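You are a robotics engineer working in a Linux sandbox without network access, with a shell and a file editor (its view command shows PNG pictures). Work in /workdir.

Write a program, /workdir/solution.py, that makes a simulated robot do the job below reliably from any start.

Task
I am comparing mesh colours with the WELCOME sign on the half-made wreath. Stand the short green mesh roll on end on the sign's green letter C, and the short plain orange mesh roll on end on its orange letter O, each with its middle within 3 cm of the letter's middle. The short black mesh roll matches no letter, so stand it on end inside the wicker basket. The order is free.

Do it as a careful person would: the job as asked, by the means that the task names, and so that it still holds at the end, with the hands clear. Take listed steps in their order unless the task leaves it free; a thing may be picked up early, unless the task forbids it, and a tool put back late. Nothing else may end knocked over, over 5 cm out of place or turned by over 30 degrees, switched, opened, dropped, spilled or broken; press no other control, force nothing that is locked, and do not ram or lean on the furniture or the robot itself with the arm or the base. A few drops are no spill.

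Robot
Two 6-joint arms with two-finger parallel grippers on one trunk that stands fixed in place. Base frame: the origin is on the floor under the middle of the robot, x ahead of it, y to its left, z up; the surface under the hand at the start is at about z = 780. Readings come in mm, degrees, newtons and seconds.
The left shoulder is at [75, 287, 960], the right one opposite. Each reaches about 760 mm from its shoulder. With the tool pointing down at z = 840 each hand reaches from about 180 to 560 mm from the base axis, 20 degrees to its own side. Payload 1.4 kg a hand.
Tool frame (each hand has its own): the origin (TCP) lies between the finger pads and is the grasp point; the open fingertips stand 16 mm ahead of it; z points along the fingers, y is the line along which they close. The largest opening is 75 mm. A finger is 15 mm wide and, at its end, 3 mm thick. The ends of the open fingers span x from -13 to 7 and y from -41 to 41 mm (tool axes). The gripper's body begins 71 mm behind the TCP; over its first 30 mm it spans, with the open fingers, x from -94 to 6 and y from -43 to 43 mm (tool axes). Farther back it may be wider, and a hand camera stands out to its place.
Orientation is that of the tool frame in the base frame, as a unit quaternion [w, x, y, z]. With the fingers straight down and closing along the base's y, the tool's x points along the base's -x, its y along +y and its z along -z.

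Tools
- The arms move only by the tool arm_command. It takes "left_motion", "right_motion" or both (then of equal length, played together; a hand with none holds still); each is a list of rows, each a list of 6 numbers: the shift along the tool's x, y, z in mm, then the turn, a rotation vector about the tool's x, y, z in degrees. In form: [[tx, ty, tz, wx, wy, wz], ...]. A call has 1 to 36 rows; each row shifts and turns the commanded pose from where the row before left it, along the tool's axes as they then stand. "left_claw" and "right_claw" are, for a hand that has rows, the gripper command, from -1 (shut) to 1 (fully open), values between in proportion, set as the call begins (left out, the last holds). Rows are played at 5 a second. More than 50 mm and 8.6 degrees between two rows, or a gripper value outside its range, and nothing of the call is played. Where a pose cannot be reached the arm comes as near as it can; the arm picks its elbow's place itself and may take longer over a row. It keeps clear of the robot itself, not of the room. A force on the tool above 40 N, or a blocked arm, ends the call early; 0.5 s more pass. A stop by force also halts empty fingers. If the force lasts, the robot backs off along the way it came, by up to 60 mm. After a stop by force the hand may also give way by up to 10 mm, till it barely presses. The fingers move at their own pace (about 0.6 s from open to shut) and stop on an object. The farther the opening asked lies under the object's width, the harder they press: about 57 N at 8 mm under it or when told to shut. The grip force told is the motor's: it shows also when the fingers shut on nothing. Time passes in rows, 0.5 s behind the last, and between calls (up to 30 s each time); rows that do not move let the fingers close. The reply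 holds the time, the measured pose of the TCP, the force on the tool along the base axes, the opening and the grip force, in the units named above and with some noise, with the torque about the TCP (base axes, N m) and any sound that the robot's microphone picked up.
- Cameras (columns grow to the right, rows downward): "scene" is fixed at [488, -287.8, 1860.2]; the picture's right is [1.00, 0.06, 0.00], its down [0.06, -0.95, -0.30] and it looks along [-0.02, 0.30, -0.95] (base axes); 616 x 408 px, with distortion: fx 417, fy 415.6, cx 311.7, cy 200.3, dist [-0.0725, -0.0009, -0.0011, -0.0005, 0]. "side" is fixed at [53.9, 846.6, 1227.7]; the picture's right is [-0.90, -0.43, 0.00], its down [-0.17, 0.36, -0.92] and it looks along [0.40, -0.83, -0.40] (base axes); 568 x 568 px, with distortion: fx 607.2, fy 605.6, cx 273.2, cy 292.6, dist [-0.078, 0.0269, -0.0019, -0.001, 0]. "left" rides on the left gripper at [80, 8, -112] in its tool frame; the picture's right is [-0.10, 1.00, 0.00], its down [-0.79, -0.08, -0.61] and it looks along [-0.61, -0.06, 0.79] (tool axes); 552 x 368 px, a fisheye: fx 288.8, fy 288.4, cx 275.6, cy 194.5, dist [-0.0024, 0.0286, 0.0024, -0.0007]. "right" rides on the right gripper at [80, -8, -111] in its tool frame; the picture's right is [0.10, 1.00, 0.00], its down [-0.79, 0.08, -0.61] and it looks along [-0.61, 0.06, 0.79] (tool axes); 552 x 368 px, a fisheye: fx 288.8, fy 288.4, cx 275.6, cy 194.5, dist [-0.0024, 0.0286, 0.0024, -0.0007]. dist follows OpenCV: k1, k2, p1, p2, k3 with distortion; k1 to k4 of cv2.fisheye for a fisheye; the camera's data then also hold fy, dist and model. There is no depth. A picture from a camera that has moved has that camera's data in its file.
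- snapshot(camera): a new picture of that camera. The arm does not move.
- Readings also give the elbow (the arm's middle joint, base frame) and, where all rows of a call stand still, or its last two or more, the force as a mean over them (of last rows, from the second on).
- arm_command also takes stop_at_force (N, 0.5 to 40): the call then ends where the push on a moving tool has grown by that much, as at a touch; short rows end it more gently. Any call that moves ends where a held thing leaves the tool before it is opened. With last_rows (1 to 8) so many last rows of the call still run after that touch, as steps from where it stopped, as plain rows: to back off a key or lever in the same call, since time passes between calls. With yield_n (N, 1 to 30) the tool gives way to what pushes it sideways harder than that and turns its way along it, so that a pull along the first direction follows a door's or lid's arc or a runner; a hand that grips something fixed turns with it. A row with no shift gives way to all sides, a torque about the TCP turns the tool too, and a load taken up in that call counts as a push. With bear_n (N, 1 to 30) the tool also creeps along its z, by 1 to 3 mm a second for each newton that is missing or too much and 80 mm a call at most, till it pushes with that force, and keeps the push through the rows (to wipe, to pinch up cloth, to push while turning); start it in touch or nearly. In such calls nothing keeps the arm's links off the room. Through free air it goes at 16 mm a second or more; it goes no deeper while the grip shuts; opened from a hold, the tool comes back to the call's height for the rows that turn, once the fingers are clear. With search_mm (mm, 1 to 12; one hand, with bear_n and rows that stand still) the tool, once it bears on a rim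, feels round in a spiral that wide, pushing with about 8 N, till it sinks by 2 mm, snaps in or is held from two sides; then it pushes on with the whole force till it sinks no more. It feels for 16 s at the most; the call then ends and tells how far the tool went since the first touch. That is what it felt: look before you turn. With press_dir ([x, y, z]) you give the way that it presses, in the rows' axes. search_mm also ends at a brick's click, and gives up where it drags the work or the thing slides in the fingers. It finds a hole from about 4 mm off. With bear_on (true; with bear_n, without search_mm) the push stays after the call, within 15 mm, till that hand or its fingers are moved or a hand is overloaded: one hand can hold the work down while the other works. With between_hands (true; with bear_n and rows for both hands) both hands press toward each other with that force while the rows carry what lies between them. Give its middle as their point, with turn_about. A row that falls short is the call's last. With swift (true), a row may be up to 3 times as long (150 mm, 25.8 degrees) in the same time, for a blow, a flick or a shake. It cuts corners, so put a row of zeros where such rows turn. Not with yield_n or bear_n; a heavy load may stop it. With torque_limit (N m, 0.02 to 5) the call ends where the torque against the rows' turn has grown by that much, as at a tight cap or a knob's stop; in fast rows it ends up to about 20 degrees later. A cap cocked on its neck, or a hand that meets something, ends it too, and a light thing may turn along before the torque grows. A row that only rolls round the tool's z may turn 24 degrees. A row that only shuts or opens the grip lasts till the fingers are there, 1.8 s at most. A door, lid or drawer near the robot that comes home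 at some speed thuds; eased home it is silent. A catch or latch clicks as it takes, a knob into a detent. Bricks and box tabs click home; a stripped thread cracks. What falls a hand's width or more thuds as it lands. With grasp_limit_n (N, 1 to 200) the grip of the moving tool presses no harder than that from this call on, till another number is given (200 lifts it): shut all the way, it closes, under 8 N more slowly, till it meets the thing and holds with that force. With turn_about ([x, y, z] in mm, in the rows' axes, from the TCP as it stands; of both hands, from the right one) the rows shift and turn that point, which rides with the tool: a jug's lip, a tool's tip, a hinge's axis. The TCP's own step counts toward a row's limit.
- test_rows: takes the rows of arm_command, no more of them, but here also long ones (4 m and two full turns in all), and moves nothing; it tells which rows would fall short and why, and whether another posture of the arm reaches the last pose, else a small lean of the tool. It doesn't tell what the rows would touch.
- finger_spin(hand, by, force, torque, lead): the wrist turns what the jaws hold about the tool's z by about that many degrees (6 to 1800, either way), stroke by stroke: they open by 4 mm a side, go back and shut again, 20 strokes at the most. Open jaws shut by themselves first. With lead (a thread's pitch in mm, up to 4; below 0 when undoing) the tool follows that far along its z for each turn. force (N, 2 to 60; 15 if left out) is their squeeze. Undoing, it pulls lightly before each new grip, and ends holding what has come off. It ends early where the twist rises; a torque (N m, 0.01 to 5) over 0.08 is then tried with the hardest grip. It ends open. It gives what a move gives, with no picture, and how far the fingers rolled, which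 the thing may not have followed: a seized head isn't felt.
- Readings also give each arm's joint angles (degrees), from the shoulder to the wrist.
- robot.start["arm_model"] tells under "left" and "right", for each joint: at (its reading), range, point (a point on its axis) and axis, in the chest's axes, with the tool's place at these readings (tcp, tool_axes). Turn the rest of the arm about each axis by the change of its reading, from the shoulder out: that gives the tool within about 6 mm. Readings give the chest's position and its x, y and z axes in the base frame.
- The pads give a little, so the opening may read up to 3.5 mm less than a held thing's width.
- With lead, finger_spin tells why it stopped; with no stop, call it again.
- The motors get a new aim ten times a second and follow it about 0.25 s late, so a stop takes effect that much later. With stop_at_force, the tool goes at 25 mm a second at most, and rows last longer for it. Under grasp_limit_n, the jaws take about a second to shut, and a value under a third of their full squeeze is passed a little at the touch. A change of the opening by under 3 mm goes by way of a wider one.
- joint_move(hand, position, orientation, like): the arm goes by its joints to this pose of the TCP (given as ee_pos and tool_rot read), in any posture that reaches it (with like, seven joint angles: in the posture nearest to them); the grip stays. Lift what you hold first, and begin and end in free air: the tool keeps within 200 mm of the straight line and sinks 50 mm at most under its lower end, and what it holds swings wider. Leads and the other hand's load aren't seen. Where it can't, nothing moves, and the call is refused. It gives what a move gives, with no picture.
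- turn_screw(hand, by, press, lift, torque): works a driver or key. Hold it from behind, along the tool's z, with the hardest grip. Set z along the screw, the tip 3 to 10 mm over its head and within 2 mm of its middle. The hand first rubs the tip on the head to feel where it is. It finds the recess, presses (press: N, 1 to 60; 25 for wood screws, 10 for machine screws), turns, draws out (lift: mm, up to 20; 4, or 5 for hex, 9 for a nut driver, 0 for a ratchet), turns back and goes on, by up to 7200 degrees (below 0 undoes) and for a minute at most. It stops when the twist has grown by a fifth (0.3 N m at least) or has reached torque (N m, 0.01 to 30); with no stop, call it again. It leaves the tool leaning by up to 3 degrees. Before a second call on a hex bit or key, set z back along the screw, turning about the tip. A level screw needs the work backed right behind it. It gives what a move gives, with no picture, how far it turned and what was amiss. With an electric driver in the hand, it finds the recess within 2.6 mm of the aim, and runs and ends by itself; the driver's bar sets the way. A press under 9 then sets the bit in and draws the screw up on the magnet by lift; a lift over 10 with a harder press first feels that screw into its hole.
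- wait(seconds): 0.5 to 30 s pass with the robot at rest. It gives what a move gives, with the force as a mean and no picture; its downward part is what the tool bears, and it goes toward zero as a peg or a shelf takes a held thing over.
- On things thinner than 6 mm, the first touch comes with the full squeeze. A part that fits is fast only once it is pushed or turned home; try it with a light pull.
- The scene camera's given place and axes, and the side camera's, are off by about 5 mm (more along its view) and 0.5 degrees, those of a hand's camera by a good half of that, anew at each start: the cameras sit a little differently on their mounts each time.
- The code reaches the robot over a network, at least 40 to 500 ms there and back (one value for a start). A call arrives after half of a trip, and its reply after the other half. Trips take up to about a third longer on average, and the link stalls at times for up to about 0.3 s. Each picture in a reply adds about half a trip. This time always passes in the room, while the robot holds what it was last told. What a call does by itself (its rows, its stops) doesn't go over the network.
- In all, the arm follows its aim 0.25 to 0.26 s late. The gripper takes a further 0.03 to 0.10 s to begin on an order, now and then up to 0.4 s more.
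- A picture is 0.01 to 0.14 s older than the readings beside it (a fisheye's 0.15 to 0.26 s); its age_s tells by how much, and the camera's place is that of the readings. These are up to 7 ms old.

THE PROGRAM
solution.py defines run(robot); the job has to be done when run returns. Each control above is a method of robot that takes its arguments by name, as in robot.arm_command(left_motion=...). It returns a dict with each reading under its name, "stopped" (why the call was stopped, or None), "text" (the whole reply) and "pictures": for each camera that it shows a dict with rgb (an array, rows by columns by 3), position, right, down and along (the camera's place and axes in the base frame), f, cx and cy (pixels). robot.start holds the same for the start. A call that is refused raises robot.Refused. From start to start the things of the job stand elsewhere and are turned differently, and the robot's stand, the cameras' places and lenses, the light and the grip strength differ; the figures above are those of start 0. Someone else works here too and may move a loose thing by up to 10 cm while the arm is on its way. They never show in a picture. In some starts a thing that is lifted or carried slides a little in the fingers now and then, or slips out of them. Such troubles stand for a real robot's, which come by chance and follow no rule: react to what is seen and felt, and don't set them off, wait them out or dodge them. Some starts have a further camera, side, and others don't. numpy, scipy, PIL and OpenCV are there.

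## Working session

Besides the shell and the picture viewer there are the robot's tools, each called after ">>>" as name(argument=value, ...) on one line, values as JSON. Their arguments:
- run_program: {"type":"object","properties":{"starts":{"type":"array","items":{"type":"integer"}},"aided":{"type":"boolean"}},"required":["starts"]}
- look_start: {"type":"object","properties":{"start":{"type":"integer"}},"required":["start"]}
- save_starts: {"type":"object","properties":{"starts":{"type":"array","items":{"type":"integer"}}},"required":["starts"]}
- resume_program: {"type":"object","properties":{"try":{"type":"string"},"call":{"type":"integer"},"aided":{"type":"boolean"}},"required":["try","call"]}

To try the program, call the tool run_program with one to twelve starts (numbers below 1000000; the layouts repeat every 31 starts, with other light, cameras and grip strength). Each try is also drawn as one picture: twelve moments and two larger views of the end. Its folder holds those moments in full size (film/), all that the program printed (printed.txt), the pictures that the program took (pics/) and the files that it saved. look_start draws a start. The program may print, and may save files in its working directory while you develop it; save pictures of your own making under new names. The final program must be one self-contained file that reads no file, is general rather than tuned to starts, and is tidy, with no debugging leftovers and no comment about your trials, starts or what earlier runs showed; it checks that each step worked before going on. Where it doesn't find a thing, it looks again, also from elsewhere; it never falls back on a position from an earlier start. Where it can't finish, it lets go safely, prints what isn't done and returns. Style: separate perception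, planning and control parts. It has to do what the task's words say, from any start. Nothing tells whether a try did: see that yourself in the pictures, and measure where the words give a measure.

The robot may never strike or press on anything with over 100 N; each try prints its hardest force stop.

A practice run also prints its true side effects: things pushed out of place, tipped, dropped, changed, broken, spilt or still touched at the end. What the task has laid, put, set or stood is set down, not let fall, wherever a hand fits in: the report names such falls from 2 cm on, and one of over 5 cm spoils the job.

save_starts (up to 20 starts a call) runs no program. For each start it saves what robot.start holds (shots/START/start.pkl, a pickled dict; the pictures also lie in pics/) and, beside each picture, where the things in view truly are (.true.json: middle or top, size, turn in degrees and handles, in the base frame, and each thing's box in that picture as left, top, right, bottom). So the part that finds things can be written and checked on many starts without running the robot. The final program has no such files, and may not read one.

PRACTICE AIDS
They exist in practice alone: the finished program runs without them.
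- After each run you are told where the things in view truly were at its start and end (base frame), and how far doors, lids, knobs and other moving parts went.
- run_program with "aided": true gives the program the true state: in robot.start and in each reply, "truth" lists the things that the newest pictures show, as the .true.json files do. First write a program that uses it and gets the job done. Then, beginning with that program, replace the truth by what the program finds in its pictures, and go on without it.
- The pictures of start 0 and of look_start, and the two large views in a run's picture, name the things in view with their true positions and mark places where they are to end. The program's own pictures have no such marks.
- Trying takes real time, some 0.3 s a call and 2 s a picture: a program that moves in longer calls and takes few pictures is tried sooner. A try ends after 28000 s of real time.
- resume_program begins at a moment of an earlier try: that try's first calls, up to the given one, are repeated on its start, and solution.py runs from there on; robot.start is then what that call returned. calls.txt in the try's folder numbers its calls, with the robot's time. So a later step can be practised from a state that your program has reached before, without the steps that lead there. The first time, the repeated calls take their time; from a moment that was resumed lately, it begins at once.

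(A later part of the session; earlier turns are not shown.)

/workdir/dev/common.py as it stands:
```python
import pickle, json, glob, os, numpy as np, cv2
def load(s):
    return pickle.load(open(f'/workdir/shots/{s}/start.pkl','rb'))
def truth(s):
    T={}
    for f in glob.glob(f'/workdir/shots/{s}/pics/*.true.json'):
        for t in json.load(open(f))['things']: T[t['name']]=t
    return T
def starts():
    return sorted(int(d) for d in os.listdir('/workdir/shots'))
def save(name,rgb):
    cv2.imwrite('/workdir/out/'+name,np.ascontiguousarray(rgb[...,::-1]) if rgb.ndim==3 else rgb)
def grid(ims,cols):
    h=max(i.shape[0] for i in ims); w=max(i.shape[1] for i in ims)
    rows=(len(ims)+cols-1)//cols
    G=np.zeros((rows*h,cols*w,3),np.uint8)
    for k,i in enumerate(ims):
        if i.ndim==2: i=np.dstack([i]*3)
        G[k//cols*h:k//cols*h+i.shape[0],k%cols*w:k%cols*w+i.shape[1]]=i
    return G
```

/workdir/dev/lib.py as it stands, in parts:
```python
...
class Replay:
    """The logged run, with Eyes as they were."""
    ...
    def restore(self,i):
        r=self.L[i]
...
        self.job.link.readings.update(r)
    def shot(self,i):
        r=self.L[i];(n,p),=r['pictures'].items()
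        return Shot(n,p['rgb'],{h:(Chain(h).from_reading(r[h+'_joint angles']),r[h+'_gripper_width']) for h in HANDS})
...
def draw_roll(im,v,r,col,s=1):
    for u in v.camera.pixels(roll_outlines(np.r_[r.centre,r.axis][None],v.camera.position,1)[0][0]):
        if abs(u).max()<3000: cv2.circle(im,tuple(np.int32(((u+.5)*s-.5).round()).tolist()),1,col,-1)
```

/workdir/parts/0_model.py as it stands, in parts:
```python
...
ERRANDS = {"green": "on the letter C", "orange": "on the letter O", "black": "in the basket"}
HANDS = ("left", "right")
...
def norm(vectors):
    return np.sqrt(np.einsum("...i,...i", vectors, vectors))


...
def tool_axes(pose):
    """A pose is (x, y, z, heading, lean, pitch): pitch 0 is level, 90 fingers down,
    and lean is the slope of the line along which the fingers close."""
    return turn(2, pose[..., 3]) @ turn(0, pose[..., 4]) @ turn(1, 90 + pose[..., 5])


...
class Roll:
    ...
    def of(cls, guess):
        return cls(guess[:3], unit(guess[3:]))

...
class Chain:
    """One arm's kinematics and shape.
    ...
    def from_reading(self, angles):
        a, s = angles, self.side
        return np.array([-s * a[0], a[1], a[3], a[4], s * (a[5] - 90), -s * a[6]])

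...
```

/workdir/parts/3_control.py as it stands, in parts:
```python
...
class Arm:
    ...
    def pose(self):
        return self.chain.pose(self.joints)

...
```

```bash
cd /workdir && for s in 150 116; do echo == $s; cut -c1-420 runs/015_start$s/out.txt | grep -v close; done; cat dev/lib.py; ls dev
```

```text
== 150
40 survey [] green [-0.9 -2.6 -2.4] orange [-0.6 -1.9 -2.2] black [1.3 0.  0. ] white [-2.6 -3.6  0.7] basket [-0.6 -4.5  0.5] sign [  2.8  -1.2 -85. ] | 5.2 5.1 5.1 5.1 / 7.6 3.9 3.0 7.6 / 6.5 2.4 2.8 5.8 / 7.1 3.1 2.7 2.1 / 3.4 1.6 1.3 1.0
40 PLAN orange right 1.5 [ 425.7 -329.9  887.9  -12.    -0.1   15.4] [ 719.  -155.1  912.    12.     0.    15. ] True [75.2  1.6]
46 glance None green [-0.9 -2.6 -2.4] orange [-0.6 -1.9 -2.2] black [1.3 0.  0. ] white [-2.6 -3.6  0.7] basket [-0.6 -4.5  0.5] sign [  2.8  -1.2 -85. ] | 1.9 1.9 1.9 1.9 1.9 / 3.6 2.1 3.6 1.6 3.6 / 3.4 1.2 3.0 1.5 3.4 / 3.0 1.6 1.5 1.6 3.0 / 1.3 1.1 1.2 0.4 1.3
65 glance None green [-0.9 -2.6 -2.4] black [1.3 0.  0. ] white [-2.6 -3.6  0.7] basket [-0.6 -4.5  0.5] sign [  2.8  -1.2 -85. ] | 1.9 1.9 1.9 1.9 1.9 / 3.3 1.9 1.7 1.2 3.3 / 3.0 1.6 1.6 1.5 3.0 / 1.0 1.0 0.8 0.8 1.0
85 survey ['sign'] green [-0.9 -2.6 -2.4] black [1.3 0.  0. ] white [-2.6 -3.6  0.7] orange [ 2.3 -1.8  3. ] basket [-0.6 -4.5  0.5] sign [  2.8  -1.2 -85. ] | 2.7 2.8 2.8 2.7 2.8 / 4.4 2.0 1.7 1.1 4.4 / 3.3 1.6 1.9 1.0 3.3 / 3.9 1.7 1.6 1.2 3.9 / 1.5 0.9 0.9 0.7 1.5
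92 survey ['sign'] green [-0.9 -2.6 -2.4] black [1.3 0.  0. ] white [-2.6 -3.6  0.7] orange [ 2.3 -1.8  3. ] basket [-0.6 -4.5  0.5] sign [  2.8  -1.2 -85. ] | 5.1 5.1 5.1 5.1 5.1 / 8.4 4.0 2.4 7.1 8.4 / 6.6 3.4 2.5 3.1 6.6 / 7.2 3.2 3.0 3.0 7.2 / 3.9 1.5 1.4 3.9 3.9
94 PLAN black left 3.1 [447.1  52.2 890.  -36.   -0.1  54.6] [329.5 266.5 898.  -12.    0.   55. ] True [-376.8 -349.8]
100 glance None green [-0.9 -2.6 -2.4] black [1.3 0.  0. ] white [-2.6 -3.6  0.7] orange [ 2.3 -1.8  3. ] basket [-0.6 -4.5  0.5] sign [  2.8  -1.2 -85. ] | 2.6 2.6 2.6 2.6 2.6 / 4.1 2.0 1.2 1.6 4.1 / 3.8 1.5 1.1 1.5 3.8 / 1.1 0.8 0.9 1.0 1.1 / 3.5 3.4 1.9 1.5 3.4
119 glance None green [-0.9 -2.6 -2.4] white [-2.6 -3.6  0.7] orange [ 2.3 -1.8  3. ] basket [-0.6 -4.5  0.5] sign [ -3.   -8.5 -84.4] | 2.5 2.5 2.6 2.6 2.6 / 4.7 1.9 1.8 1.3 4.7 / 1.3 1.3 0.4 0.4 1.3 / 3.1 1.9 1.8 3.0 3.1
138 survey ['sign'] green [-0.9 -2.6 -2.4] white [-2.6 -3.6  0.7] orange [ 2.3 -1.8  3. ] black [ 3.9  2.6 -1.6] basket [-0.6 -4.5  0.5] sign [ -3.   -8.5 -84.4] | 2.3 2.5 2.5 2.4 2.5 / 4.6 1.9 1.9 1.1 4.6 / 3.2 1.5 1.5 1.1 3.2 / 2.5 1.5 2.5 2.5 2.5 / 1.5 1.0 0.9 0.6 1.5
145 survey ['sign'] green [-0.9 -2.6 -2.4] white [-2.6 -3.6  0.7] orange [ 2.3 -1.8  3. ] black [ 3.9  2.6 -1.6] basket [-0.6 -4.5  0.5] sign [ -3.   -8.5 -84.4] | 4.5 4.4 4.4 4.5 4.5 / 8.9 3.9 3.9 2.7 8.9 / 6.4 3.6 3.1 2.6 6.4 / 4.8 2.7 2.1 4.8 4.9 / 3.8 1.5 1.5 3.7 3.8
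159 survey ['sign'] green [-0.9 -2.6 -2.4] white [-2.6 -3.6  0.7] orange [ 2.3 -1.8  3. ] black [ 3.9  2.6 -1.6] basket [-0.6 -4.5  0.5] sign [ -3.   -8.5 -84.4] | 4.4 4.5 4.6 4.5 4.6 / 8.8 3.9 4.1 3.8 8.8 / 6.3 6.2 3.3 3.6 6.3 / 4.9 2.9 2.1 4.7 4.8 / 3.9 1.6 1.5 1.0 3.9
Not done: the green roll was not seen standing on the letter C.
== 116
40 survey [] green [-14.2   5.3   1.6] orange [-12.1   4.6  -0.7] black [-10.6   5.8   0.8] white [-14.4   1.    1. ] basket [-10.4   5.   -0.7] sign [ -8.7   5.1 -84.4] | 3.9 3.9 3.9 3.9 / 8.3 8.3 2.7 2.4 / 7.6 2.9 2.7 7.4 / 6.6 2.5 2.4 6.4 / 4.0 3.8 1.3 1.3
40 PLAN orange right 1.3 [393.7 -73.6 889.2  36.    0.2  24.7] [708.4 -49.1 912.   18.    0.   25. ] True [75.2  1.5]
46 glance None green [-14.2   5.3   1.6] orange [-12.1   4.6  -0.7] black [-10.6   5.8   0.8] white [-14.4   1.    1. ] basket [-10.4   5.   -0.7] sign [ -8.7   5.1 -84.4] | 1.8 1.8 1.8 1.8 1.8 / 3.6 1.5 2.5 1.5 3.5 / 2.8 1.2 1.1 1.0 2.8 / 3.3 1.4 1.3 1.4 3.4 / 1.6 1.0 1.6 0.7 1.6
65 glance None green [-14.2   5.3   1.6] black [-10.6   5.8   0.8] white [-14.4   1.    1. ] basket [-10.4   5.   -0.7] sign [ -8.7   5.1 -84.4] | 1.5 1.5 1.5 1.5 1.5 / 3.3 1.7 3.2 1.4 3.2 / 2.6 1.4 1.2 1.5 2.6 / 1.4 1.4 1.3 1.4 1.5
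84 survey [] green [-14.2   5.3   1.6] black [-10.6   5.8   0.8] white [-14.4   1.    1. ] orange [-4.2  3.6  2.6] basket [-10.4   5.   -0.7] sign [ -8.7   5.1 -84.4] | 2.2 2.2 2.2 2.2 2.2 / 4.3 4.2 1.7 1.4 4.3 / 3.7 2.0 1.7 1.6 3.5 / 3.2 1.4 1.2 1.4 3.2 / 2.0 0.9 0.8 0.7 2.1
84 PLAN black left 3.7 [319.  147.1 890.6   6.    0.   77.9] [306.2 470.5 898.   30.    0.   80. ] True [-482.1 -348.3]
90 glance None green [-14.2   5.3   1.6] black [-10.6   5.8   0.8] white [-14.4   1.    1. ] orange [-4.2  3.6  2.6] basket [-10.4   5.   -0.7] sign [ -8.7   5.1 -84.4] | 2.4 2.4 2.4 2.4 2.4 / 2.6 1.5 2.3 1.0 2.6 / 2.1 2.1 1.0 0.7 2.1 / 1.6 1.6 1.6 1.4 1.6 / 3.3 1.5 1.3 0.9 3.2
109 glance None green [-14.2   5.3   1.6] white [-14.4   1.    1. ] orange [-4.2  3.6  2.6] basket [-10.4   5.   -0.7] sign [ -8.7   5.1 -84.4] | 2.7 2.7 2.7 2.7 2.7 / 2.9 2.9 1.3 1.6 2.9 / 1.7 1.6 1.4 1.6 1.6 / 2.8 1.0 0.9 1.1 2.6
128 survey ['sign'] green [-14.2   5.3   1.6] white [-14.4   1.    1. ] orange [-4.2  3.6  2.6] black [-11.1   6.1   1.6] basket [-10.4   5.   -0.7] sign [ -8.7   5.1 -84.4] | 2.2 2.2 2.2 2.2 2.2 / 4.3 4.2 1.8 1.6 4.2 / 3.8 1.9 1.7 1.5 3.8 / 1.7 0.8 1.2 1.1 1.7 / 2.0 0.8 0.8 0.7 2.0
135 survey ['sign'] green [-14.2   5.3   1.6] white [-14.4   1.    1. ] orange [-4.2  3.6  2.6] black [-11.1   6.1   1.6] basket [-10.4   5.   -0.7] sign [ -8.7   5.1 -84.4] | 4.3 4.3 4.3 4.3 4.3 / 6.9 6.9 3.0 2.3 6.8 / 7.8 3.7 3.0 3.3 7.6 / 3.6 2.0 1.9 3.3 3.5 / 4.1 1.5 1.6 1.1 4.2
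149 survey ['sign'] green [-14.2   5.3   1.6] white [-14.4   1.    1. ] orange [-4.2  3.6  2.6] black [-11.1   6.1   1.6] basket [-10.4   5.   -0.7] sign [ -8.7   5.1 -84.4] | 4.2 4.2 4.2 4.2 4.2 / 6.9 2.9 6.0 2.4 6.9 / 7.7 3.8 2.7 3.3 7.4 / 3.6 2.1 1.8 1.2 3.5 / 4.2 1.6 1.5 1.1 4.3
Not done: the green roll was not seen standing on the letter C.
from common import *
import time,sys
DBG=[]
exec(compile(''.join(open(f).read() for f in sorted(glob.glob('/workdir/parts/*.py'))),'parts','exec'))
np.set_printoptions(precision=1,suppress=True,linewidth=200,sign=' ')
def start_view(st,cam):
    B=[Chain(h).hulls(Chain(h).from_reading(st[h+'_joint angles']),st[h+'_gripper_width']) for h in HANDS]
    p=st['pictures'][cam]
    return View(p['rgb'],Camera.of(p),B[0]+B[1])
def true_sign(T): return Frame(np.array(T['welcome sign']['centre'][:2]),T['welcome sign']['yaw'])
class Replay:
    """The logged run, with Eyes as they were."""
    def __init__(self,run):
        self.L=pickle.load(open(f'/workdir/runs/{run}/log.pkl','rb'));self.run=run
        class R: start=self.L[0]
        self.job=Job(R);self.eyes=self.job.eyes
    def idx(self,tag=''): return [i for i,r in enumerate(self.L) if r['call']=='snapshot' and tag in r.get('tag','')]
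    def restore(self,i):
        r=self.L[i]
        for h,(o,s) in r['chains'].items(): self.job.arms[h].chain=self.eyes.rig.chains[h]=Chain(h,o,s)
        for k,(p,a) in r['cams'].items(): self.eyes.rig.cameras[k]=Camera(self.eyes.rig.cameras[k].lens,p,a)
        self.job.link.readings.update(r)
    def shot(self,i):
        r=self.L[i];(n,p),=r['pictures'].items()
        return Shot(n,p['rgb'],{h:(Chain(h).from_reading(r[h+'_joint angles']),r[h+'_gripper_width']) for h in HANDS})
    def view(self,i): return self.eyes.rig.view(self.shot(i))
    def sign(self,i=0):
        g=true_sign(self.L[i]['true']);g.yaw-=0.4;g.origin=g.to_base(np.array([.5,1]));return g
def mkview(r):
    v=View(r['rgb'],Camera(r['lens'],r['pos'],r['axes']),[]);v.veil[r['veil']]=np.nan;v.rgb=r['rgb'];v.name=r['name'];return v
def true_roll(T,c):
    t=T.get(f'narrow {c} mesh roll')
    return t and Roll(np.array(t['centre']),UP if t['tilt']<25 or t['tilt']>155 else turn(2,t['yaw'])[:,0])
def true_world(T):
    return World(true_sign(T),Frame(np.array(T['basket']['top'][:2]),T['basket']['yaw']),{c:true_roll(T,c) for c in ['green','orange','black','white'] if true_roll(T,c)})
def draw_roll(im,v,r,col,s=1):
    for u in v.camera.pixels(roll_outlines(np.r_[r.centre,r.axis][None],v.camera.position,1)[0][0]):
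        if abs(u).max()<3000: cv2.circle(im,tuple(np.int32(((u+.5)*s-.5).round()).tolist()),1,col,-1)
cal.py
cal2.py
cal3.py
cal4.py
cal5.py
calposes.py
common.py
cover.py
cu.py
exp3.py
exp4.py
exp_base.py
finger.py
fr.py
geo.py
harness.py
joint.py
joint2.py
joint3.py
joint4.py
joint5.py
kin0.py
lib.py
lk.py
mkdata.py
mv.py
parkposes.py
plan_test.py
show.py
signavg.npy
signavg.py
stats.py
sv.py
t_cal.py
t_close.py
t_sign.py
t_surv.py
td.py
trace.py
truth_eyes.py
z.py
```

```bash
cd /workdir && for s in 134 137; do echo == $s; cut -c1-400 runs/015_start$s/out.txt | grep -v glance; done
```

```text
== 134
40 survey [] green [ 3.3 -0.7 -0.2] orange [ 3.4 -1.1  0.6] black [ 2.4 -0.4  0.4] white [ 1.6 -0.3  1.1] basket [ 2.9  4.8 -0.1] sign [  6.7  -4.3 -84.7] | 5.3 5.4 5.4 5.3 / 8.1 8.1 3.1 3.6 / 6.0 2.6 6.0 2.2 / 6.0 1.9 2.5 2.2 / 3.1 1.3 1.1 2.9
40 PLAN black right 3.4 [ 361.2 -248.5  890.5  -12.    -0.    66.1] [424.2  85.4 898.   42.    0.   65. ] True [-305.9 -365.3]
48  close pick black 0.60 moved 9.3 [ 6.4 -1.6 -4.3] tilt [-1.1  0.4  0. ] err [ 8.8 -1.5 -3.9]
51  close pick black 0.62 moved 2.5 [ 0.5 -1.4  1.1] tilt [-0.5 -0.1 -0. ] err [ 9.4 -2.9 -2.7]
55  close pick black 0.68 moved 2.3 [-0.5  0.8  1.9] tilt [-0.1 -0.1 -0. ] err [ 8.9 -2.1 -0.8]
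59  close deliver black 0.57 moved 7.7 [0.5 0.2 2.7] tilt [ 4.  -0.  -0.1] err [10.3 -2.8 -0.9]
67  close deliver black 0.56 moved 6.5 [-1.   0.8  2.5] tilt [3.  0.5 0.1] err [ 7.2 -7.7  2.6]
74  close deliver black 0.53 moved 7.0 [-1.6 -0.   3.3] tilt [ 2.7 -0.  -0.1] err [ 6.7 -8.8  3.5]
78  close confirm black 0.57 moved 2.5 [-0.8  0.5  1.7] tilt [ 0.3 -0.4 -0. ] err [ 7.2 -8.5  1.7]
84 survey [] green [ 3.3 -0.7 -0.2] orange [ 3.4 -1.1  0.6] white [ 1.6 -0.3  1.1] black [11.  -1.5  1.7] basket [ 2.9  4.8 -0.1] sign [  6.7  -4.3 -84.7] | 2.7 2.7 2.8 2.7 2.7 / 4.2 1.9 4.2 1.9 4.2 / 3.0 2.2 1.6 3.0 3.0 / 2.7 2.5 2.6 0.8 2.7 / 1.4 1.0 0.8 0.8 1.4
84 PLAN green right 5.4 [ 462.4 -266.   889.8    6.    -0.3   10.1] [ 803.3 -173.8  913.3   12.    -0.2    6. ] True [-11.  -3.]
92  close pick green 0.57 moved 8.1 [ 6.6 -1.2 -3. ] tilt [-0.1 -0.6 -0. ] err [ 9.8 -2.3 -3.2]
95  close pick green 0.71 moved 4.5 [ 0.9 -2.3  3.4] tilt [0.1 0.2 0. ] err [10.7 -4.5  0.2]
99  close pick green 0.73 moved 1.9 [-0.3  0.2 -1.6] tilt [-0.1  0.2  0. ] err [10.4 -4.3 -1.4]
103  close deliver green 0.72 moved 2.0 [ 0.   1.1 -0.5] tilt [-0.6  0.3 -0. ] err [10.3 -4.1 -2.1]
111  close deliver green 0.75 moved 14.2 [  0.8   0.9 -12.6] tilt [-1.1 -0.6 -0.1] err [13.  -5.   2.6]
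113  close deliver green 0.72 moved 1.8 [ 0.2  0.  -0.4] tilt [-1.  -0.1 -0.1] err [13.2 -5.   2.1]
121  close deliver green 0.79 moved 8.3 [-0.4  0.1  7.3] tilt [ 0.7 -0.2  0. ] err [12.2 -8.8  3.8]
128  close deliver green 0.76 moved 2.8 [-0.6 -0.1  0.5] tilt [ 1.6 -0.2  0.1] err [12.2 -9.   3. ]
132  close confirm green 0.72 moved 7.3 [ 5.3 -3.8  2.4] tilt [ 0.3 -0.1  0. ] err [16.4 -8.8  3.1]
138 survey [] orange [ 3.4 -1.1  0.6] white [ 1.6 -0.3  1.1] black [11.  -1.5  1.7] green [ 3.3 -2.6 -7.7] basket [11.2 -9.3 -2.5] sign [ -1.   -4.8 -82.7] | 2.9 2.9 2.9 2.9 2.9 / 3.8 2.2 3.8 1.9 3.2 / 3.0 2.1 1.5 1.2 3.0 / 2.7 2.1 2.6 1.1 2.7 / 1.4 0.9 0.8 0.8 1.4
138 PLAN orange right 14.3 [ 351.1 -375.   890.7   24.     0.1   10.4] [ 808.4 -259.2  912.7   12.    -0.3    8. ] True [75.2 -4.4]
146  close pick orange 0.64 moved 6.6 [ 4.7  1.  -2.7] tilt [-0.2 -0.9 -0. ] err [ 7.4 -1.4 -2.1]
149  close pick orange 0.80 moved 3.8 [ 0.2 -2.5  2.4] tilt [-0.2  0.2  0. ] err [ 7.5 -3.9  0.3]
153  close pick orange 0.79 moved 2.4 [1.6 0.2 0.8] tilt [-0.5  0.2  0. ] err [ 9.1 -3.7  1.1]
157  close deliver orange 0.74 moved 4.2 [2.4 0.6 1.7] tilt [-0.9  0.5 -0. ] err [ 9.5 -4.1 -0.1]
165  close deliver orange 0.86 moved 6.2 [2.3 0.5 4.4] tilt [0.9 0.4 0. ] err [14.  -5.4  5. ]
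171  close deliver orange 0.83 moved 8.1 [ 4.3  2.5 -1. ] tilt [-2.4 -0.5 -0.2] err [13.8 -4.7  3.1]
175  close confirm orange 0.82 moved 15.3 [14.3  1.4  2.3] tilt [ 0.  -0.7  0. ] err [16.1 -6.1  3. ]
181 survey ['sign'] white [ 1.6 -0.3  1.1] black [11.  -1.5  1.7] green [ 3.3 -2.6 -7.7] orange [ 3.2  0.9 -8.6] basket [11.2 -9.3 -2.5] sign [  5.1  -3.7 -84.3] | 2.9 2.9 2.9 2.9 2.9 / 3.3 2.0 2.0 3.3 3.3 / 2.6 1.2 1.6 1.0 2.0 / 2.7 2.7 2.6 1.0 2.7 / 1.4 0.9 1.3 0.6 1.3
188 survey ['sign'] white [ 1.6 -0.3  1.1] black [11.  -1.5  1.7] green [ 3.3 -2.6 -7.7] orange [ 3.2  0.9 -8.6] basket [11.2 -9.3 -2.5] sign [  5.1  -3.7 -84.3] | 5.2 5.2 5.2 5.2 5.2 / 6.7 3.6 3.6 6.5 6.6 / 4.5 2.8 1.9 1.9 4.6 / 5.0 4.8 1.2 1.2 4.9 / 3.5 3.1 1.0 3.4 3.5
Done: all three rolls stand in their places.
== 137
40 survey [] green [ 6.7  1.3 -1.9] orange [ 8.3  0.2 -3.7] black [ 9.9  0.9 -4.2] white [ 5.2 -2.9 -1.9] basket [8.1 0.7 9.2] sign [ 12.5  -0.1 -84.6] | 4.0 4.0 4.0 4.1 / 8.0 2.5 2.4 2.3 / 5.6 2.2 4.9 2.7 / 4.1 2.0 3.8 1.4 / 4.6 2.4 4.5 1.6
40 PLAN black left 4.8 [422.8  40.1 885.8  -0.   -0.4  79.8] [365.7 457.2 898.   30.    0.   80. ] True [-474.2 -362. ]
48  close pick black 0.49 moved 4.2 [-2.   1.7  3. ] tilt [-0.  -0.2  0. ] err [ 7.9  2.6 -1.2]
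51  close pick black 0.48 moved 2.8 [ 1.7  1.4 -0.1] tilt [ 0.3 -0.4  0. ] err [ 9.5  4.  -1.3]
56  close pick black 0.38 moved 2.3 [ 0.8 -0.1  1.2] tilt [-0.5 -0.4 -0. ] err [10.4  4.  -0.1]
60  close deliver black 0.31 moved 2.3 [-1.3  0.3 -0.4] tilt [-0.7 -0.1  0. ] err [8.7 3.5 0.4]
68  close deliver black 0.34 moved 3.2 [-0.8 -0.1  0.1] tilt [-1.9  0.2  0. ] err [10.3 -0.7  0. ]
75  close deliver black 0.32 moved 2.5 [-1.4 -0.6 -0.7] tilt [-0.7  0.  -0. ] err [ 9.4 -0.2  0.2]
79  close confirm black 0.50 moved 2.3 [-0.6  0.4 -1. ] tilt [ 0.  -0.9 -0. ] err [ 9.6 -0.  -1. ]
85 survey [] green [ 6.7  1.3 -1.9] orange [ 8.3  0.2 -3.7] white [ 5.2 -2.9 -1.9] black [ 8.4  4.8 -1. ] basket [8.1 0.7 9.2] sign [ 12.5  -0.1 -84.6] | 2.2 2.1 2.2 2.1 2.2 / 3.7 1.6 1.4 0.7 3.7 / 3.4 3.4 1.1 1.1 3.4 / 1.9 1.9 0.7 0.7 1.9 / 2.0 0.8 1.3 0.9 2.1
85 PLAN orange right 3.7 [343.2  13.  886.4  60.    0.4  15.5] [772.8 -55.9 912.7  18.    0.1  13. ] True [75.2 -1.4]
93  close pick orange 0.62 moved 6.1 [-0.1  2.1  5.1] tilt [-0.  -0.4 -0. ] err [ 4.2 -5.   1.4]
96  close pick orange 0.82 moved 3.5 [ 1.4 -1.5  2.5] tilt [ 0.1 -0.1 -0. ] err [ 5.6 -6.5  4. ]
100  close pick orange 0.79 moved 1.5 [-1.2  0.5  0.4] tilt [0.1 0.1 0. ] err [ 4.4 -6.   4.4]
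104  close deliver orange 0.71 moved 31.2 [14.1 -3.   4.8] tilt [-12.7   3.2  -1.2] err [19.2 -9.1  7.7]
112  close deliver orange 0.77 moved 4.2 [2.6 0.8 1.6] tilt [-0.7 -0.5 -0.1] err [25.2 -9.2  8.3]
118  close deliver orange 0.77 moved 3.3 [1.7 0.7 1.3] tilt [-0.8 -0.4 -0.1] err [25.7 -9.   7.3]
122  close confirm orange 0.65 moved 24.5 [-22.8   7.4   1.5] tilt [-0.4  0.1 -0. ] err [10.9 -6.3  2.2]
128 survey [] green [ 6.7  1.3 -1.9] white [ 5.2 -2.9 -1.9] black [ 8.4  4.8 -1. ] orange [12.4 -2.5  2.2] basket [8.1 0.7 9.2] sign [ 10.2  -3.6 -84.2] | 2.2 2.2 2.2 2.2 2.2 / 3.9 1.6 1.3 0.8 3.9 / 3.6 3.3 1.3 1.0 3.4 / 1.9 1.9 0.7 1.3 1.9 / 2.1 0.9 0.9 1.2 2.1
128 PLAN orange right 1.1 [727.9 -63.5 914.7  24.   -0.4   5.6] [777.6 -57.8 912.   18.    0.   10. ] True [75.2  1.5]
136  close pick orange 0.59 moved 9.2 [-5.7  4.3 -0.7] tilt [ 1.5 -0.7  0.1] err [ 4.6 -3.   1.5]
139  close pick orange 0.83 moved 7.4 [ 5.9 -3.6  2.3] tilt [ 0.  -0.1  0. ] err [10.5 -6.7  3.8]
143  close pick orange 0.75 moved 5.3 [-3.2 -1.5 -1.4] tilt [ 1.3 -0.1  0. ] err [ 7.4 -8.1  2.4]
149  close deliver orange 0.82 moved 20.5 [ 9.7 -1.4  6.9] tilt [-6.7  1.9 -0.5] err [17.8 -9.1 10.3]
157  close deliver orange 0.78 moved 5.3 [ 2.9 -0.8 -1.7] tilt [-1.5  0.2 -0.1] err [21.6 -5.9  6.7]
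164  close deliver orange 0.78 moved 5.5 [ 2.8 -0.6  0.2] tilt [-2.2  0.2 -0.1] err [21.9 -5.9  8.5]
168  close confirm orange 0.83 moved 18.5 [-17.    2.9   5.6] tilt [ 0.3 -0.1  0. ] err [11.2 -4.   5.5]
174 survey [] green [ 6.7  1.3 -1.9] white [ 5.2 -2.9 -1.9] black [ 8.4  4.8 -1. ] orange [11.8 -0.8  5.5] basket [8.1 0.7 9.2] sign [ 10.2  -3.6 -84.2] | 2.1 2.1 2.1 2.1 2.1 / 4.0 1.5 1.4 1.3 4.0 / 3.6 1.6 1.2 3.4 3.4 / 1.9 1.9 0.7 0.8 1.9 / 2.1 0.9 0.8 1.0 2.1
174 PLAN green left 10.1 [319.6 120.8 888.2 -66.   -1.2  10.6] [757.6  34.4 913.3 -30.    0.6   6. ] True [-11.  -3.]
182  close pick green 0.61 moved 2.2 [-0.2  1.1  1.4] tilt [ 0.3 -0.  -0. ] err [ 1.4  7.7 -0.4]
185  close pick green 0.74 moved 3.2 [0.9 0.8 2.1] tilt [ 0.1  0.6 -0. ] err [2.4 8.5 1.6]
189  close pick green 0.76 moved 4.1 [-0.5  1.4 -2. ] tilt [-0.2 -1.3  0. ] err [ 1.8 10.  -0.4]
193  close deliver green 0.80 moved 4.1 [0.3 1.2 1.3] tilt [-0.  -1.9  0. ] err [2.4 9.8 2.5]
201  close deliver green 0.80 moved 4.9 [-1.2  1.3 -1.1] tilt [-0.9 -2.2 -0.1] err [11.8  8.5  3.3]
211  close deliver green 0.78 moved 3.8 [-0.9  0.9  0.3] tilt [-0.6 -2.  -0.1] err [11.5  5.3  3.4]
215  close confirm green 0.76 moved 20.3 [18.1  6.   5.3] tilt [0.3 0.4 0. ] err [17.2  6.5  6. ]
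221 survey [] white [ 5.2 -2.9 -1.9] black [ 8.4  4.8 -1. ] orange [11.8 -0.8  5.5] green [18.2 -2.9  6. ] basket [8.1 0.7 9.2] sign [ 10.2  -3.6 -84.2] | 2.2 2.2 2.1 2.1 2.2 / 3.2 1.6 1.8 3.1 3.0 / 3.1 1.0 3.1 0.8 3.0 / 1.9 1.9 0.6 0.9 1.9 / 2.0 0.8 0.9 1.1 2.1
Done: all three rolls stand in their places.
```

```bash
cd /workdir && cat dev/lk.py; cat dev/t_close.py; cat dev/mkdata.py; cat dev/common.py
```

```text
from lib import *
S=pickle.load(open('/workdir/out/surveys.pkl','rb'))
c=sys.argv[1];ims=[]
for n in eval(sys.argv[2]):
    s=S[n];W=true_world(s['true'])
    for r in s['views']:
        v=mkview(r);p=W.rolls[c].centre if c!='wicker' else np.r_[W.basket.origin,830]
        u=v.camera.pixels(p);h=int((110 if c!='wicker' else 260)/v.pixel_size(p))
        M=np.float32([[h/100,0,u[0]-h],[0,h/100,u[1]-h]])
        for im in (r['rgb'],np.uint8(255*likeness(v.tones,c))):
            ims.append(cv2.warpAffine(im,M,(200,200),flags=cv2.WARP_INVERSE_MAP|cv2.INTER_LINEAR))
save('lk.png',grid(ims,6))
from lib import *
from multiprocessing import Pool
cv2.setNumThreads(1)
C=pickle.load(open('/workdir/out/close.pkl','rb'))
if len(sys.argv)>1: exec(sys.argv[1])
def one(n):
    rng=np.random.default_rng(n)
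    c=C[n];v=mkview(c['view']);tr=true_roll(c['true'],c['colour']);pose=c['view']['pose'];B=turn(2,pose[3])
    held=c['k'] in (3,4,5)
    if held: g=tr.in_tool(pose);g.centre[1]=0;tr=g.from_tool(pose)
    spread=held_spread(tr,pose) if held else resting_spread(tr)
    fits=[]
    for rep in range(2):
        z=rng.normal(0,.6,len(spread))@spread;g=Roll(tr.centre+z[:3],unit(tr.axis+z[3:]))
        fits.append(fit_roll(v,c['colour'],g,spread))
    (r,sc,sh),(r2,sc2,sh2)=fits
    top=lambda r:r.centre+40*r.axis
    e=(top(r)-top(tr))@B;d=norm(top(r)-top(r2))
    im=v.rgb.copy();draw_roll(im,v,r,(255,255,0));draw_roll(im,v,r2,(0,255,255));cv2.putText(im,'%d %.0f %.0f'%(n,e[0],d),(110,290),0,.5,(255,255,255))
    return (c['k'],*e,*np.degrees(r.axis@B)[:2],d,norm(r.foot-r2.foot),100*min(sc,sc2),100*min(sh,sh2)),im[:300,100:450]
out=Pool(2).map(one,range(len(C)));res=np.array([o[0] for o in out])
print(sys.argv[1:],'sd',np.round(res[:,1:6].std(0),2).tolist(),'mean',res[:,1:4].mean(0),'d>3',(res[:,6]>3).sum(),'d>8',(res[:,6]>8).sum(),'foot>6',(res[:,7]>6).sum(),'far',(abs(res[:,1]-2)>8).sum())
for k in range(7*(len(sys.argv)<2)):
    r=res[res[:,0]==k];print(k,np.median(r,0)[1:],r.std(0)[1:6],r[:,8:].min(0),(r[:,6]>3).sum(),(r[:,7]>6).sum())
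np.save('/workdir/out/res.npy',res)
save('bad.png',grid([out[i][1] for i in np.argsort(-np.maximum(res[:,6],norm(res[:,1:4]-np.median(res[:,1:4],0))-8))[:12]],4))
from lib import *
# surveys and close-ups of logged runs, as plain data
S,C=[],[]
for d in sorted(sum([glob.glob('/workdir/runs/'+a) for a in sys.argv[1:]],[])):
    if not os.path.exists(d+'/log.pkl'): continue
    R=Replay(os.path.basename(d)); groups={}
    def raw(i):
        R.restore(i); sh=R.shot(i); v=R.view(i); lens={k:x for k,x in v.camera.lens.items() if k!='rgb'}
        return dict(name=sh.name,rgb=sh.rgb,lens=lens,pos=v.camera.position,axes=v.camera.axes,veil=np.isnan(v.veil),
                    pose=R.job.arms[sh.name].pose if sh.name in HANDS else None)
    for i in R.idx(''):
        if R.L[i]['tag']=='' and 'side' not in R.L[i]['pictures']: groups.setdefault(R.L[i]['group'],[]).append(i)
    for g in groups.values():
        if len(g)==3: S.append(dict(run=R.run,i=g[0],views=[raw(i) for i in g],true=R.L[g[-1]]['true']))
    for k,i in enumerate(R.idx('close_up')):
        C.append(dict(run=R.run,i=i,k=k%7,view=raw(i),true=R.L[i]['true'],colour=R.L[i]['colour']))
pickle.dump(S,open('/workdir/out/surveys.pkl','wb'));pickle.dump(C,open('/workdir/out/close.pkl','wb'));print(len(S),len(C))
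import pickle, json, glob, os, numpy as np, cv2
def load(s):
    return pickle.load(open(f'/workdir/shots/{s}/start.pkl','rb'))
def truth(s):
    T={}
    for f in glob.glob(f'/workdir/shots/{s}/pics/*.true.json'):
        for t in json.load(open(f))['things']: T[t['name']]=t
    return T
def starts():
    return sorted(int(d) for d in os.listdir('/workdir/shots'))
def save(name,rgb):
    cv2.imwrite('/workdir/out/'+name,np.ascontiguousarray(rgb[...,::-1]) if rgb.ndim==3 else rgb)
def grid(ims,cols):
    h=max(i.shape[0] for i in ims); w=max(i.shape[1] for i in ims)
    rows=(len(ims)+cols-1)//cols
    G=np.zeros((rows*h,cols*w,3),np.uint8)
    for k,i in enumerate(ims):
        if i.ndim==2: i=np.dstack([i]*3)
        G[k//cols*h:k//cols*h+i.shape[0],k%cols*w:k%cols*w+i.shape[1]]=i
    return G
```

```bash
cd /workdir/dev && cat > cv.py <<'E'
# show close-ups of a run: expected (cyan), seen (yellow)
from lib import *
R=Replay(sys.argv[1]);ims=[]
for i in map(int,sys.argv[2:]):
    R.restore(i);v=R.view(i);r=R.L[i];im=cv2.resize(R.shot(i).rgb,None,fx=1.5,fy=1.5)
    draw_roll(im,v,Roll.of(r['guess']),(0,255,255),1.5)
    if r['seen'] is not None: draw_roll(im,v,Roll.of(r['seen']),(255,255,0),1.5)
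    t=r['true'].get(f"narrow {r['colour']} mesh roll");print(i,t and (t['centre'],t['tilt']))
    ims.append(im[:480,120:700])
save('cv.png',grid(ims,2 if len(ims)<5 else 3))
E
python3 cv.py 015_start137 100 104 118 122 211 215
```

```text
100 ([337.0, 17.0, 850.0], 0)
104 ([337.0, 16.0, 881.0], 0)
118 ([735.0, -58.0, 876.0], 8)
122 ([723.0, -58.0, 873.0], 0)
211 ([754.0, 31.0, 875.0], 6)
215 ([765.0, 30.0, 873.0], 0)
```

View /workdir/out/cv.png

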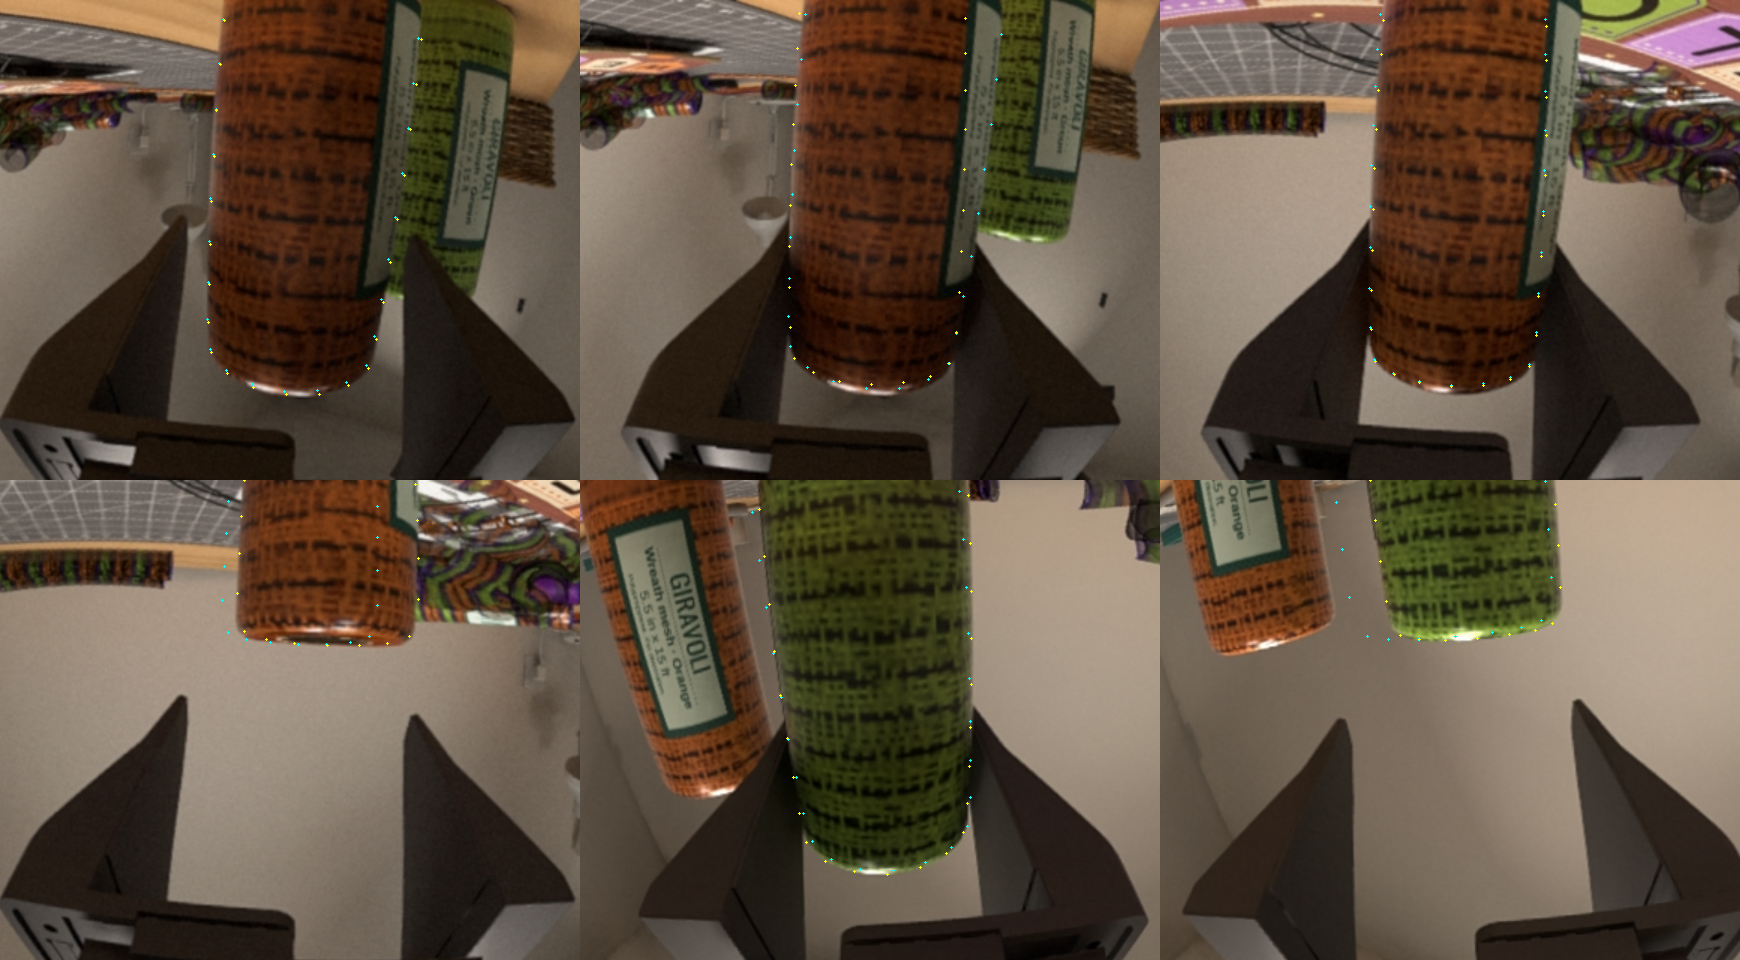

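```bash
cd /workdir/dev && cat > slip.py <<'E'
from lib import *
for d in sorted(sum([glob.glob('/workdir/runs/'+a) for a in sys.argv[1:]],[])):
    if not os.path.exists(d+'/log.pkl'): continue
    L=pickle.load(open(d+'/log.pkl','rb'));prev={}
    for i,r in enumerate(L):
        if not r.get('truth'): continue
        T={t['name']:t for t in r['truth']}
        for h in HANDS:
            if not 43<r[h+'_gripper_width']<63: prev.pop(h,None);continue
            ch=Chain(h);p=ch.pose(ch.from_reading(r[h+'_joint angles']))
            for c in ERRANDS:
                t=T.get(f'narrow {c} mesh roll')
                if t and norm(np.array(t['centre'])-p[:3])<75:
                    g=(np.array(t['centre'])-p[:3])@tool_axes(p)
                    if h in prev and prev[h][1]==c and norm(g-prev[h][0])>4.5: print(os.path.basename(d),i,r['call'],c,'pitch %.0f'%p[5],'in tool',prev[h][0],'->',g,'tilt',prev[h][2],t['tilt'],'w',r[h+'_gripper_width'])
                    prev[h]=(g,c,t['tilt'])
E
python3 slip.py '01[345]*'; python3 - <<'E'
import pickle
L=pickle.load(open('/workdir/runs/015_start134/log.pkl','rb'))
for i in range(100,130): 
    r=L[i];t=[t for t in r.get('truth') or [] if 'narrow green' in t['name']]
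    print(i,r['call'],r['time_s'],r['right_ee_pos'],r['right_gripper_width'],t and (t[0]['centre'],t[0]['tilt']),list(r['pictures']))
E
```

```text
014_start76 104 arm_command black pitch 78 in tool [  4.9   2.6  38. ] -> [ 7.  -2.3 36.8] tilt 0 1 w 54.0
014_start77 104 arm_command black pitch 23 in tool [ 45.9  13.   23.8] -> [ 45.5   6.4  22.7] tilt 2 0 w 53.9
014_start77 149 arm_command green pitch 8 in tool [ 54.8  16.6  10.4] -> [ 51.9  11.8  12.2] tilt 1 1 w 53.9
014_start77 150 arm_command green pitch 7 in tool [ 51.9  11.8  12.2] -> [ 55.4  10.    9. ] tilt 1 1 w 53.9
015_start115 147 arm_command orange pitch 10 in tool [ 37.9   1.7   6.9] -> [ 43.2   1.9   8. ] tilt 1 2 w 54.0
015_start116 60 arm_command orange pitch 20 in tool [54.8 -3.6 20.2] -> [ 54.7   3.2  22.1] tilt 0 0 w 54.0
015_start116 104 arm_command black pitch 77 in tool [  3.2   8.   40.5] -> [ 9.3 -6.8 38.9] tilt 1 1 w 54.0
015_start120 60 arm_command orange pitch 10 in tool [ 31.7   2.6   5.6] -> [ 33.2   7.9   4.4] tilt 0 3 w 54.2
015_start120 107 arm_command black pitch 55 in tool [ 16.2   4.   33.8] -> [ 21.    0.8  31.7] tilt 0 2 w 54.2
015_start122 158 arm_command green pitch 8 in tool [30.7 -0.8  3. ] -> [32.6 -5.7  6.9] tilt 0 8 w 54.2
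015_start132 104 arm_command orange pitch 15 in tool [ 38.5   3.1   9. ] -> [ 45.9   2.6  10.6] tilt 0 0 w 54.1
015_start134 60 arm_command black pitch 64 in tool [ 11.3   4.   27.5] -> [ 10.9   9.9  31.1] tilt 0 2 w 53.8
015_start134 104 arm_command green pitch 8 in tool [27.3  3.3 -1.3] -> [ 21.4   4.5   2.3] tilt 0 8 w 54.1
015_start134 105 wait green pitch 8 in tool [ 21.4   4.5   2.3] -> [40.8  5.3 -0. ] tilt 8 6 w 54.1
015_start134 158 arm_command orange pitch 9 in tool [30.7  1.1 -0.5] -> [15.9  2.1 -0.9] tilt 0 4 w 54.6
015_start134 159 wait orange pitch 9 in tool [15.9  2.1 -0.9] -> [27.2  3.  -2. ] tilt 4 3 w 54.6
015_start137 61 arm_command black pitch 85 in tool [  1.7 -12.3  38.9] -> [-2.3  6.9 39.9] tilt 1 1 w 54.1
015_start137 150 arm_command orange pitch 15 in tool [43.3 -1.2  7.1] -> [41.2 -5.   8.9] tilt 0 6 w 54.1
015_start137 194 arm_command green pitch 13 in tool [27.2 -9.6  6. ] -> [-21.1  -5.7  -0.3] tilt 0 8 w 54.4
015_start137 195 wait green pitch 12 in tool [-21.1  -5.7  -0.3] -> [25.  -9.7 -4.2] tilt 8 4 w 54.4
015_start150 114 arm_command black pitch 53 in tool [ 30.6   7.3  40.3] -> [25.5 -2.1 39. ] tilt 1 1 w 54.0
100 arm_command 207.8 [470.4, -266.6, 876.1] 54.3 ([463.0, -265.0, 850.0], 0) []
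101 arm_command 209.7 [471.1, -266.8, 909.3] 54.3 ([464.0, -265.0, 883.0], 0) []
102 wait 210.8 [471.1, -266.7, 909.4] 54.3 ([464.0, -265.0, 883.0], 0) []
103 snapshot 210.8 [471.1, -266.7, 909.4] 54.3 ([464.0, -265.0, 883.0], 0) ['right']
104 arm_command 215.4 [806.2, -170.6, 940.2] 54.1 ([805.0, -168.0, 919.0], 8) []
105 wait 216.6 [806.3, -170.6, 940.7] 54.1 ([800.0, -168.0, 900.0], 6) []
106 snapshot 216.6 [806.3, -170.6, 940.7] 54.1 ([800.0, -168.0, 900.0], 6) ['scene']
107 snapshot 216.6 [806.3, -170.6, 940.7] 54.1 ([799.0, -168.0, 900.0], 6) ['right']
108 snapshot 216.6 [806.3, -170.6, 940.7] 54.1 ([799.0, -168.0, 900.0], 6) ['left']
109 snapshot 216.6 [806.3, -170.6, 940.7] 54.1 ([799.0, -168.0, 900.0], 6) ['side']
110 wait 222.1 [806.0, -170.0, 939.5] 54.1 ([799.0, -168.0, 899.0], 6) []
111 snapshot 222.1 [806.0, -170.0, 939.5] 54.1 ([799.0, -168.0, 899.0], 6) ['right']
112 wait 223.6 [805.9, -169.9, 939.2] 54.1 ([799.0, -168.0, 899.0], 6) []
113 snapshot 223.6 [805.9, -169.9, 939.2] 54.1 ([799.0, -168.0, 899.0], 6) ['right']
114 arm_command 224.9 [798.1, -172.7, 923.2] 54.1 ([788.0, -169.0, 882.0], 2) []
115 wait 226.0 [798.4, -173.0, 924.0] 54.1 ([788.0, -169.0, 882.0], 2) []
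116 snapshot 226.0 [798.4, -173.0, 924.0] 54.1 ([788.0, -169.0, 882.0], 2) ['scene']
117 snapshot 226.0 [798.4, -173.0, 924.0] 54.1 ([788.0, -169.0, 882.0], 2) ['right']
118 snapshot 226.0 [798.4, -173.0, 924.0] 54.1 ([788.0, -169.0, 882.0], 2) ['left']
119 snapshot 226.0 [798.4, -173.0, 924.0] 54.1 ([788.0, -169.0, 882.0], 2) ['side']
120 wait 231.3 [797.9, -173.2, 929.9] 54.1 ([788.0, -169.0, 888.0], 2) []
121 snapshot 231.3 [797.9, -173.2, 929.9] 54.1 ([788.0, -169.0, 888.0], 2) ['right']
122 arm_command 233.3 [804.5, -171.3, 924.8] 54.1 ([795.0, -167.0, 884.0], 4) []
123 arm_command 235.0 [804.3, -171.5, 914.5] 54.1 ([796.0, -167.0, 875.0], 4) []
124 arm_command 235.8 [804.9, -170.5, 914.7] 54.1 ([797.0, -167.0, 875.0], 5) []
125 arm_command 236.7 [805.3, -170.8, 914.8] 54.1 ([798.0, -167.0, 875.0], 5) []
126 arm_command 237.5 [805.4, -171.6, 916.5] 54.1 ([797.0, -167.0, 875.0], 4) []
127 wait 238.7 [805.4, -171.4, 916.2] 54.1 ([797.0, -167.0, 875.0], 4) []
128 snapshot 238.7 [805.4, -171.4, 916.2] 54.1 ([797.0, -167.0, 875.0], 4) ['right']
129 arm_command 240.4 [805.3, -171.2, 916.8] 74.9 ([799.0, -170.0, 873.0], 0) []
```

```bash
cd /workdir/dev && python3 - <<'E'
from lib import *
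R=Replay('015_start134');L=R.L
R.restore(113);ch=R.job.arms['right'].chain
for i in [101,104,105,110,114,115,120,122,123,124,125,126,129,130]:
    r=L[i];q=ch.from_reading(r['right_joint angles'])
    nxt=next(x['aim'] for x in L[i+1:] if 'aim' in x)
    print(i,r['call'],q,'aim after',nxt,ch.pose(q),ch.pose(nxt)[:3],len(r['args'].get('right_motion',[])))
print(L[114]['text'][:600]);print(np.array(L[114]['args']['right_motion']))
E
```

```text
101 arm_command [  3.4   8.7 154.7 -61.    3.8  -3.2] aim after [  9.1  73.9  35.2 -10.9   4.   -3.3] [ 470.  -269.6  921.4    6.1    0.1   10.3] [ 803.3 -173.8  945.3] 6
104 arm_command [ 9.1 74.  33.4 -9.6  4.1 -3.5] aim after [ 9.  71.2 36.7 -8.5  4.7 -4.1] [ 804.5 -174.   953.6   12.1   -0.4    5.7] [ 798.6 -175.1  957.2] 18
105 wait [ 9.2 74.  33.4 -9.6  4.1 -3.5] aim after [ 9.  71.2 36.7 -8.5  4.7 -4.1] [ 804.2 -172.7  953.6   12.2   -0.4    5.7] [ 798.6 -175.1  957.2] 0
110 wait [ 9.2 74.  33.5 -9.6  4.1 -3.5] aim after [ 9.  71.2 36.7 -8.5  4.7 -4.1] [ 804.1 -172.7  952.8   12.2   -0.4    5.8] [ 798.6 -175.1  957.2] 0
114 arm_command [ 9.  72.5 36.8 -7.6  4.7 -4.1] aim after [ 9.  75.1 33.4 -9.2  4.6 -4.1] [ 796.7 -175.2  936.1   12.7   -0.7    9.5] [ 803.5 -174.3  937.2] 1
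115 wait [ 8.9 72.5 36.8 -7.6  4.7 -4.1] aim after [ 9.  75.1 33.4 -9.2  4.6 -4.1] [ 797.  -176.5  936.1   12.6   -0.7    9.5] [ 803.5 -174.3  937.2] 0
120 wait [ 8.9 71.6 37.5 -7.9  4.7 -4.1] aim after [ 9.  75.1 33.4 -9.2  4.6 -4.1] [ 796.5 -176.6  943.    12.6   -0.7    9. ] [ 803.5 -174.3  937.2] 0
122 arm_command [ 9.  75.  33.4 -8.8  4.9 -4.1] aim after [  9.   75.9  34.7 -11.1   4.6  -4.1] [ 803.  -173.7  937.5   12.9   -0.8    7.4] [ 803.5 -174.3  925.2] 5
123 arm_command [  9.   75.3  35.3 -11.1   4.9  -4.1] aim after [  9.   76.2  35.  -11.7   4.6  -4.1] [ 802.5 -173.7  926.9   12.9   -0.8    7.3] [ 803.5 -174.3  921.2] 5
124 arm_command [  9.   75.4  35.4 -11.9   4.9  -4.1] aim after [  9.   76.5  35.2 -12.3   4.6  -4.1] [ 803.3 -173.6  928.    12.9   -0.8    6.7] [ 803.5 -174.3  917.2] 1
125 arm_command [  9.   75.4  35.8 -12.6   4.9  -4.1] aim after [  9.   75.9  34.7 -11.2   4.6  -4.1] [ 803.5 -173.6  927.5   12.9   -0.9    6.4] [ 803.5 -174.3  924.5] 1
126 arm_command [  8.9  75.8  34.  -10.5   4.9  -4.1] aim after [  9.   75.9  34.7 -11.2   4.6  -4.1] [ 804.  -174.9  929.    12.8   -0.8    7.1] [ 803.5 -174.3  924.5] 1
129 arm_command [  9.   75.7  34.2 -10.7   4.9  -4.2] aim after [ 9.  67.7 35.1 -3.4  4.7 -4.1] [ 803.7 -173.6  929.4   12.9   -0.9    7. ] [ 793.7 -176.   994.5] 3
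130 arm_command [ 8.9 68.1 34.8 -3.   5.  -4.2] aim after [-24. -22.  94.  76.  34. -68.] [ 793.6 -176.3  990.6   12.9   -0.8    7.7] [ 308.5 -352.3 1136.7] 9
time_s: 224.9
left_ee_pos: [309.9, 346.7, 1131.6]
left_tool_rot: [0.387, 0.419, 0.821, -0.006]
left_contact_force: [0.3, 0.5, -0.4]
left_moment: [-0.01, -0.02, 0.03]
left_gripper_width: 74.9
left_grasp_force: 0.0
left_joint angles: [-24.2, -21.7, 0.0, 93.5, 76.1, 55.7, -68.1]
left_elbow: [-10.9, 268.0, 1204.9]
right_ee_pos: [798.1, -172.7, 923.2]
right_tool_rot: [0.629, -0.114, 0.767, 0.059]
right_contact_force: [-4.9, -0.4, -1.9]
right_moment: [0.07, -0.12, -0.02]
right_gripper_width: 54.1
right_grasp_force: 55.9
right_joint angles: [9.0, 72.5, 0.0, 36.8, -7.6, 85.3, -4.1]
right_elbow: [328.0
[[-17.5  -5.7  -9.5  -0.3   1.   -0.6]]
```

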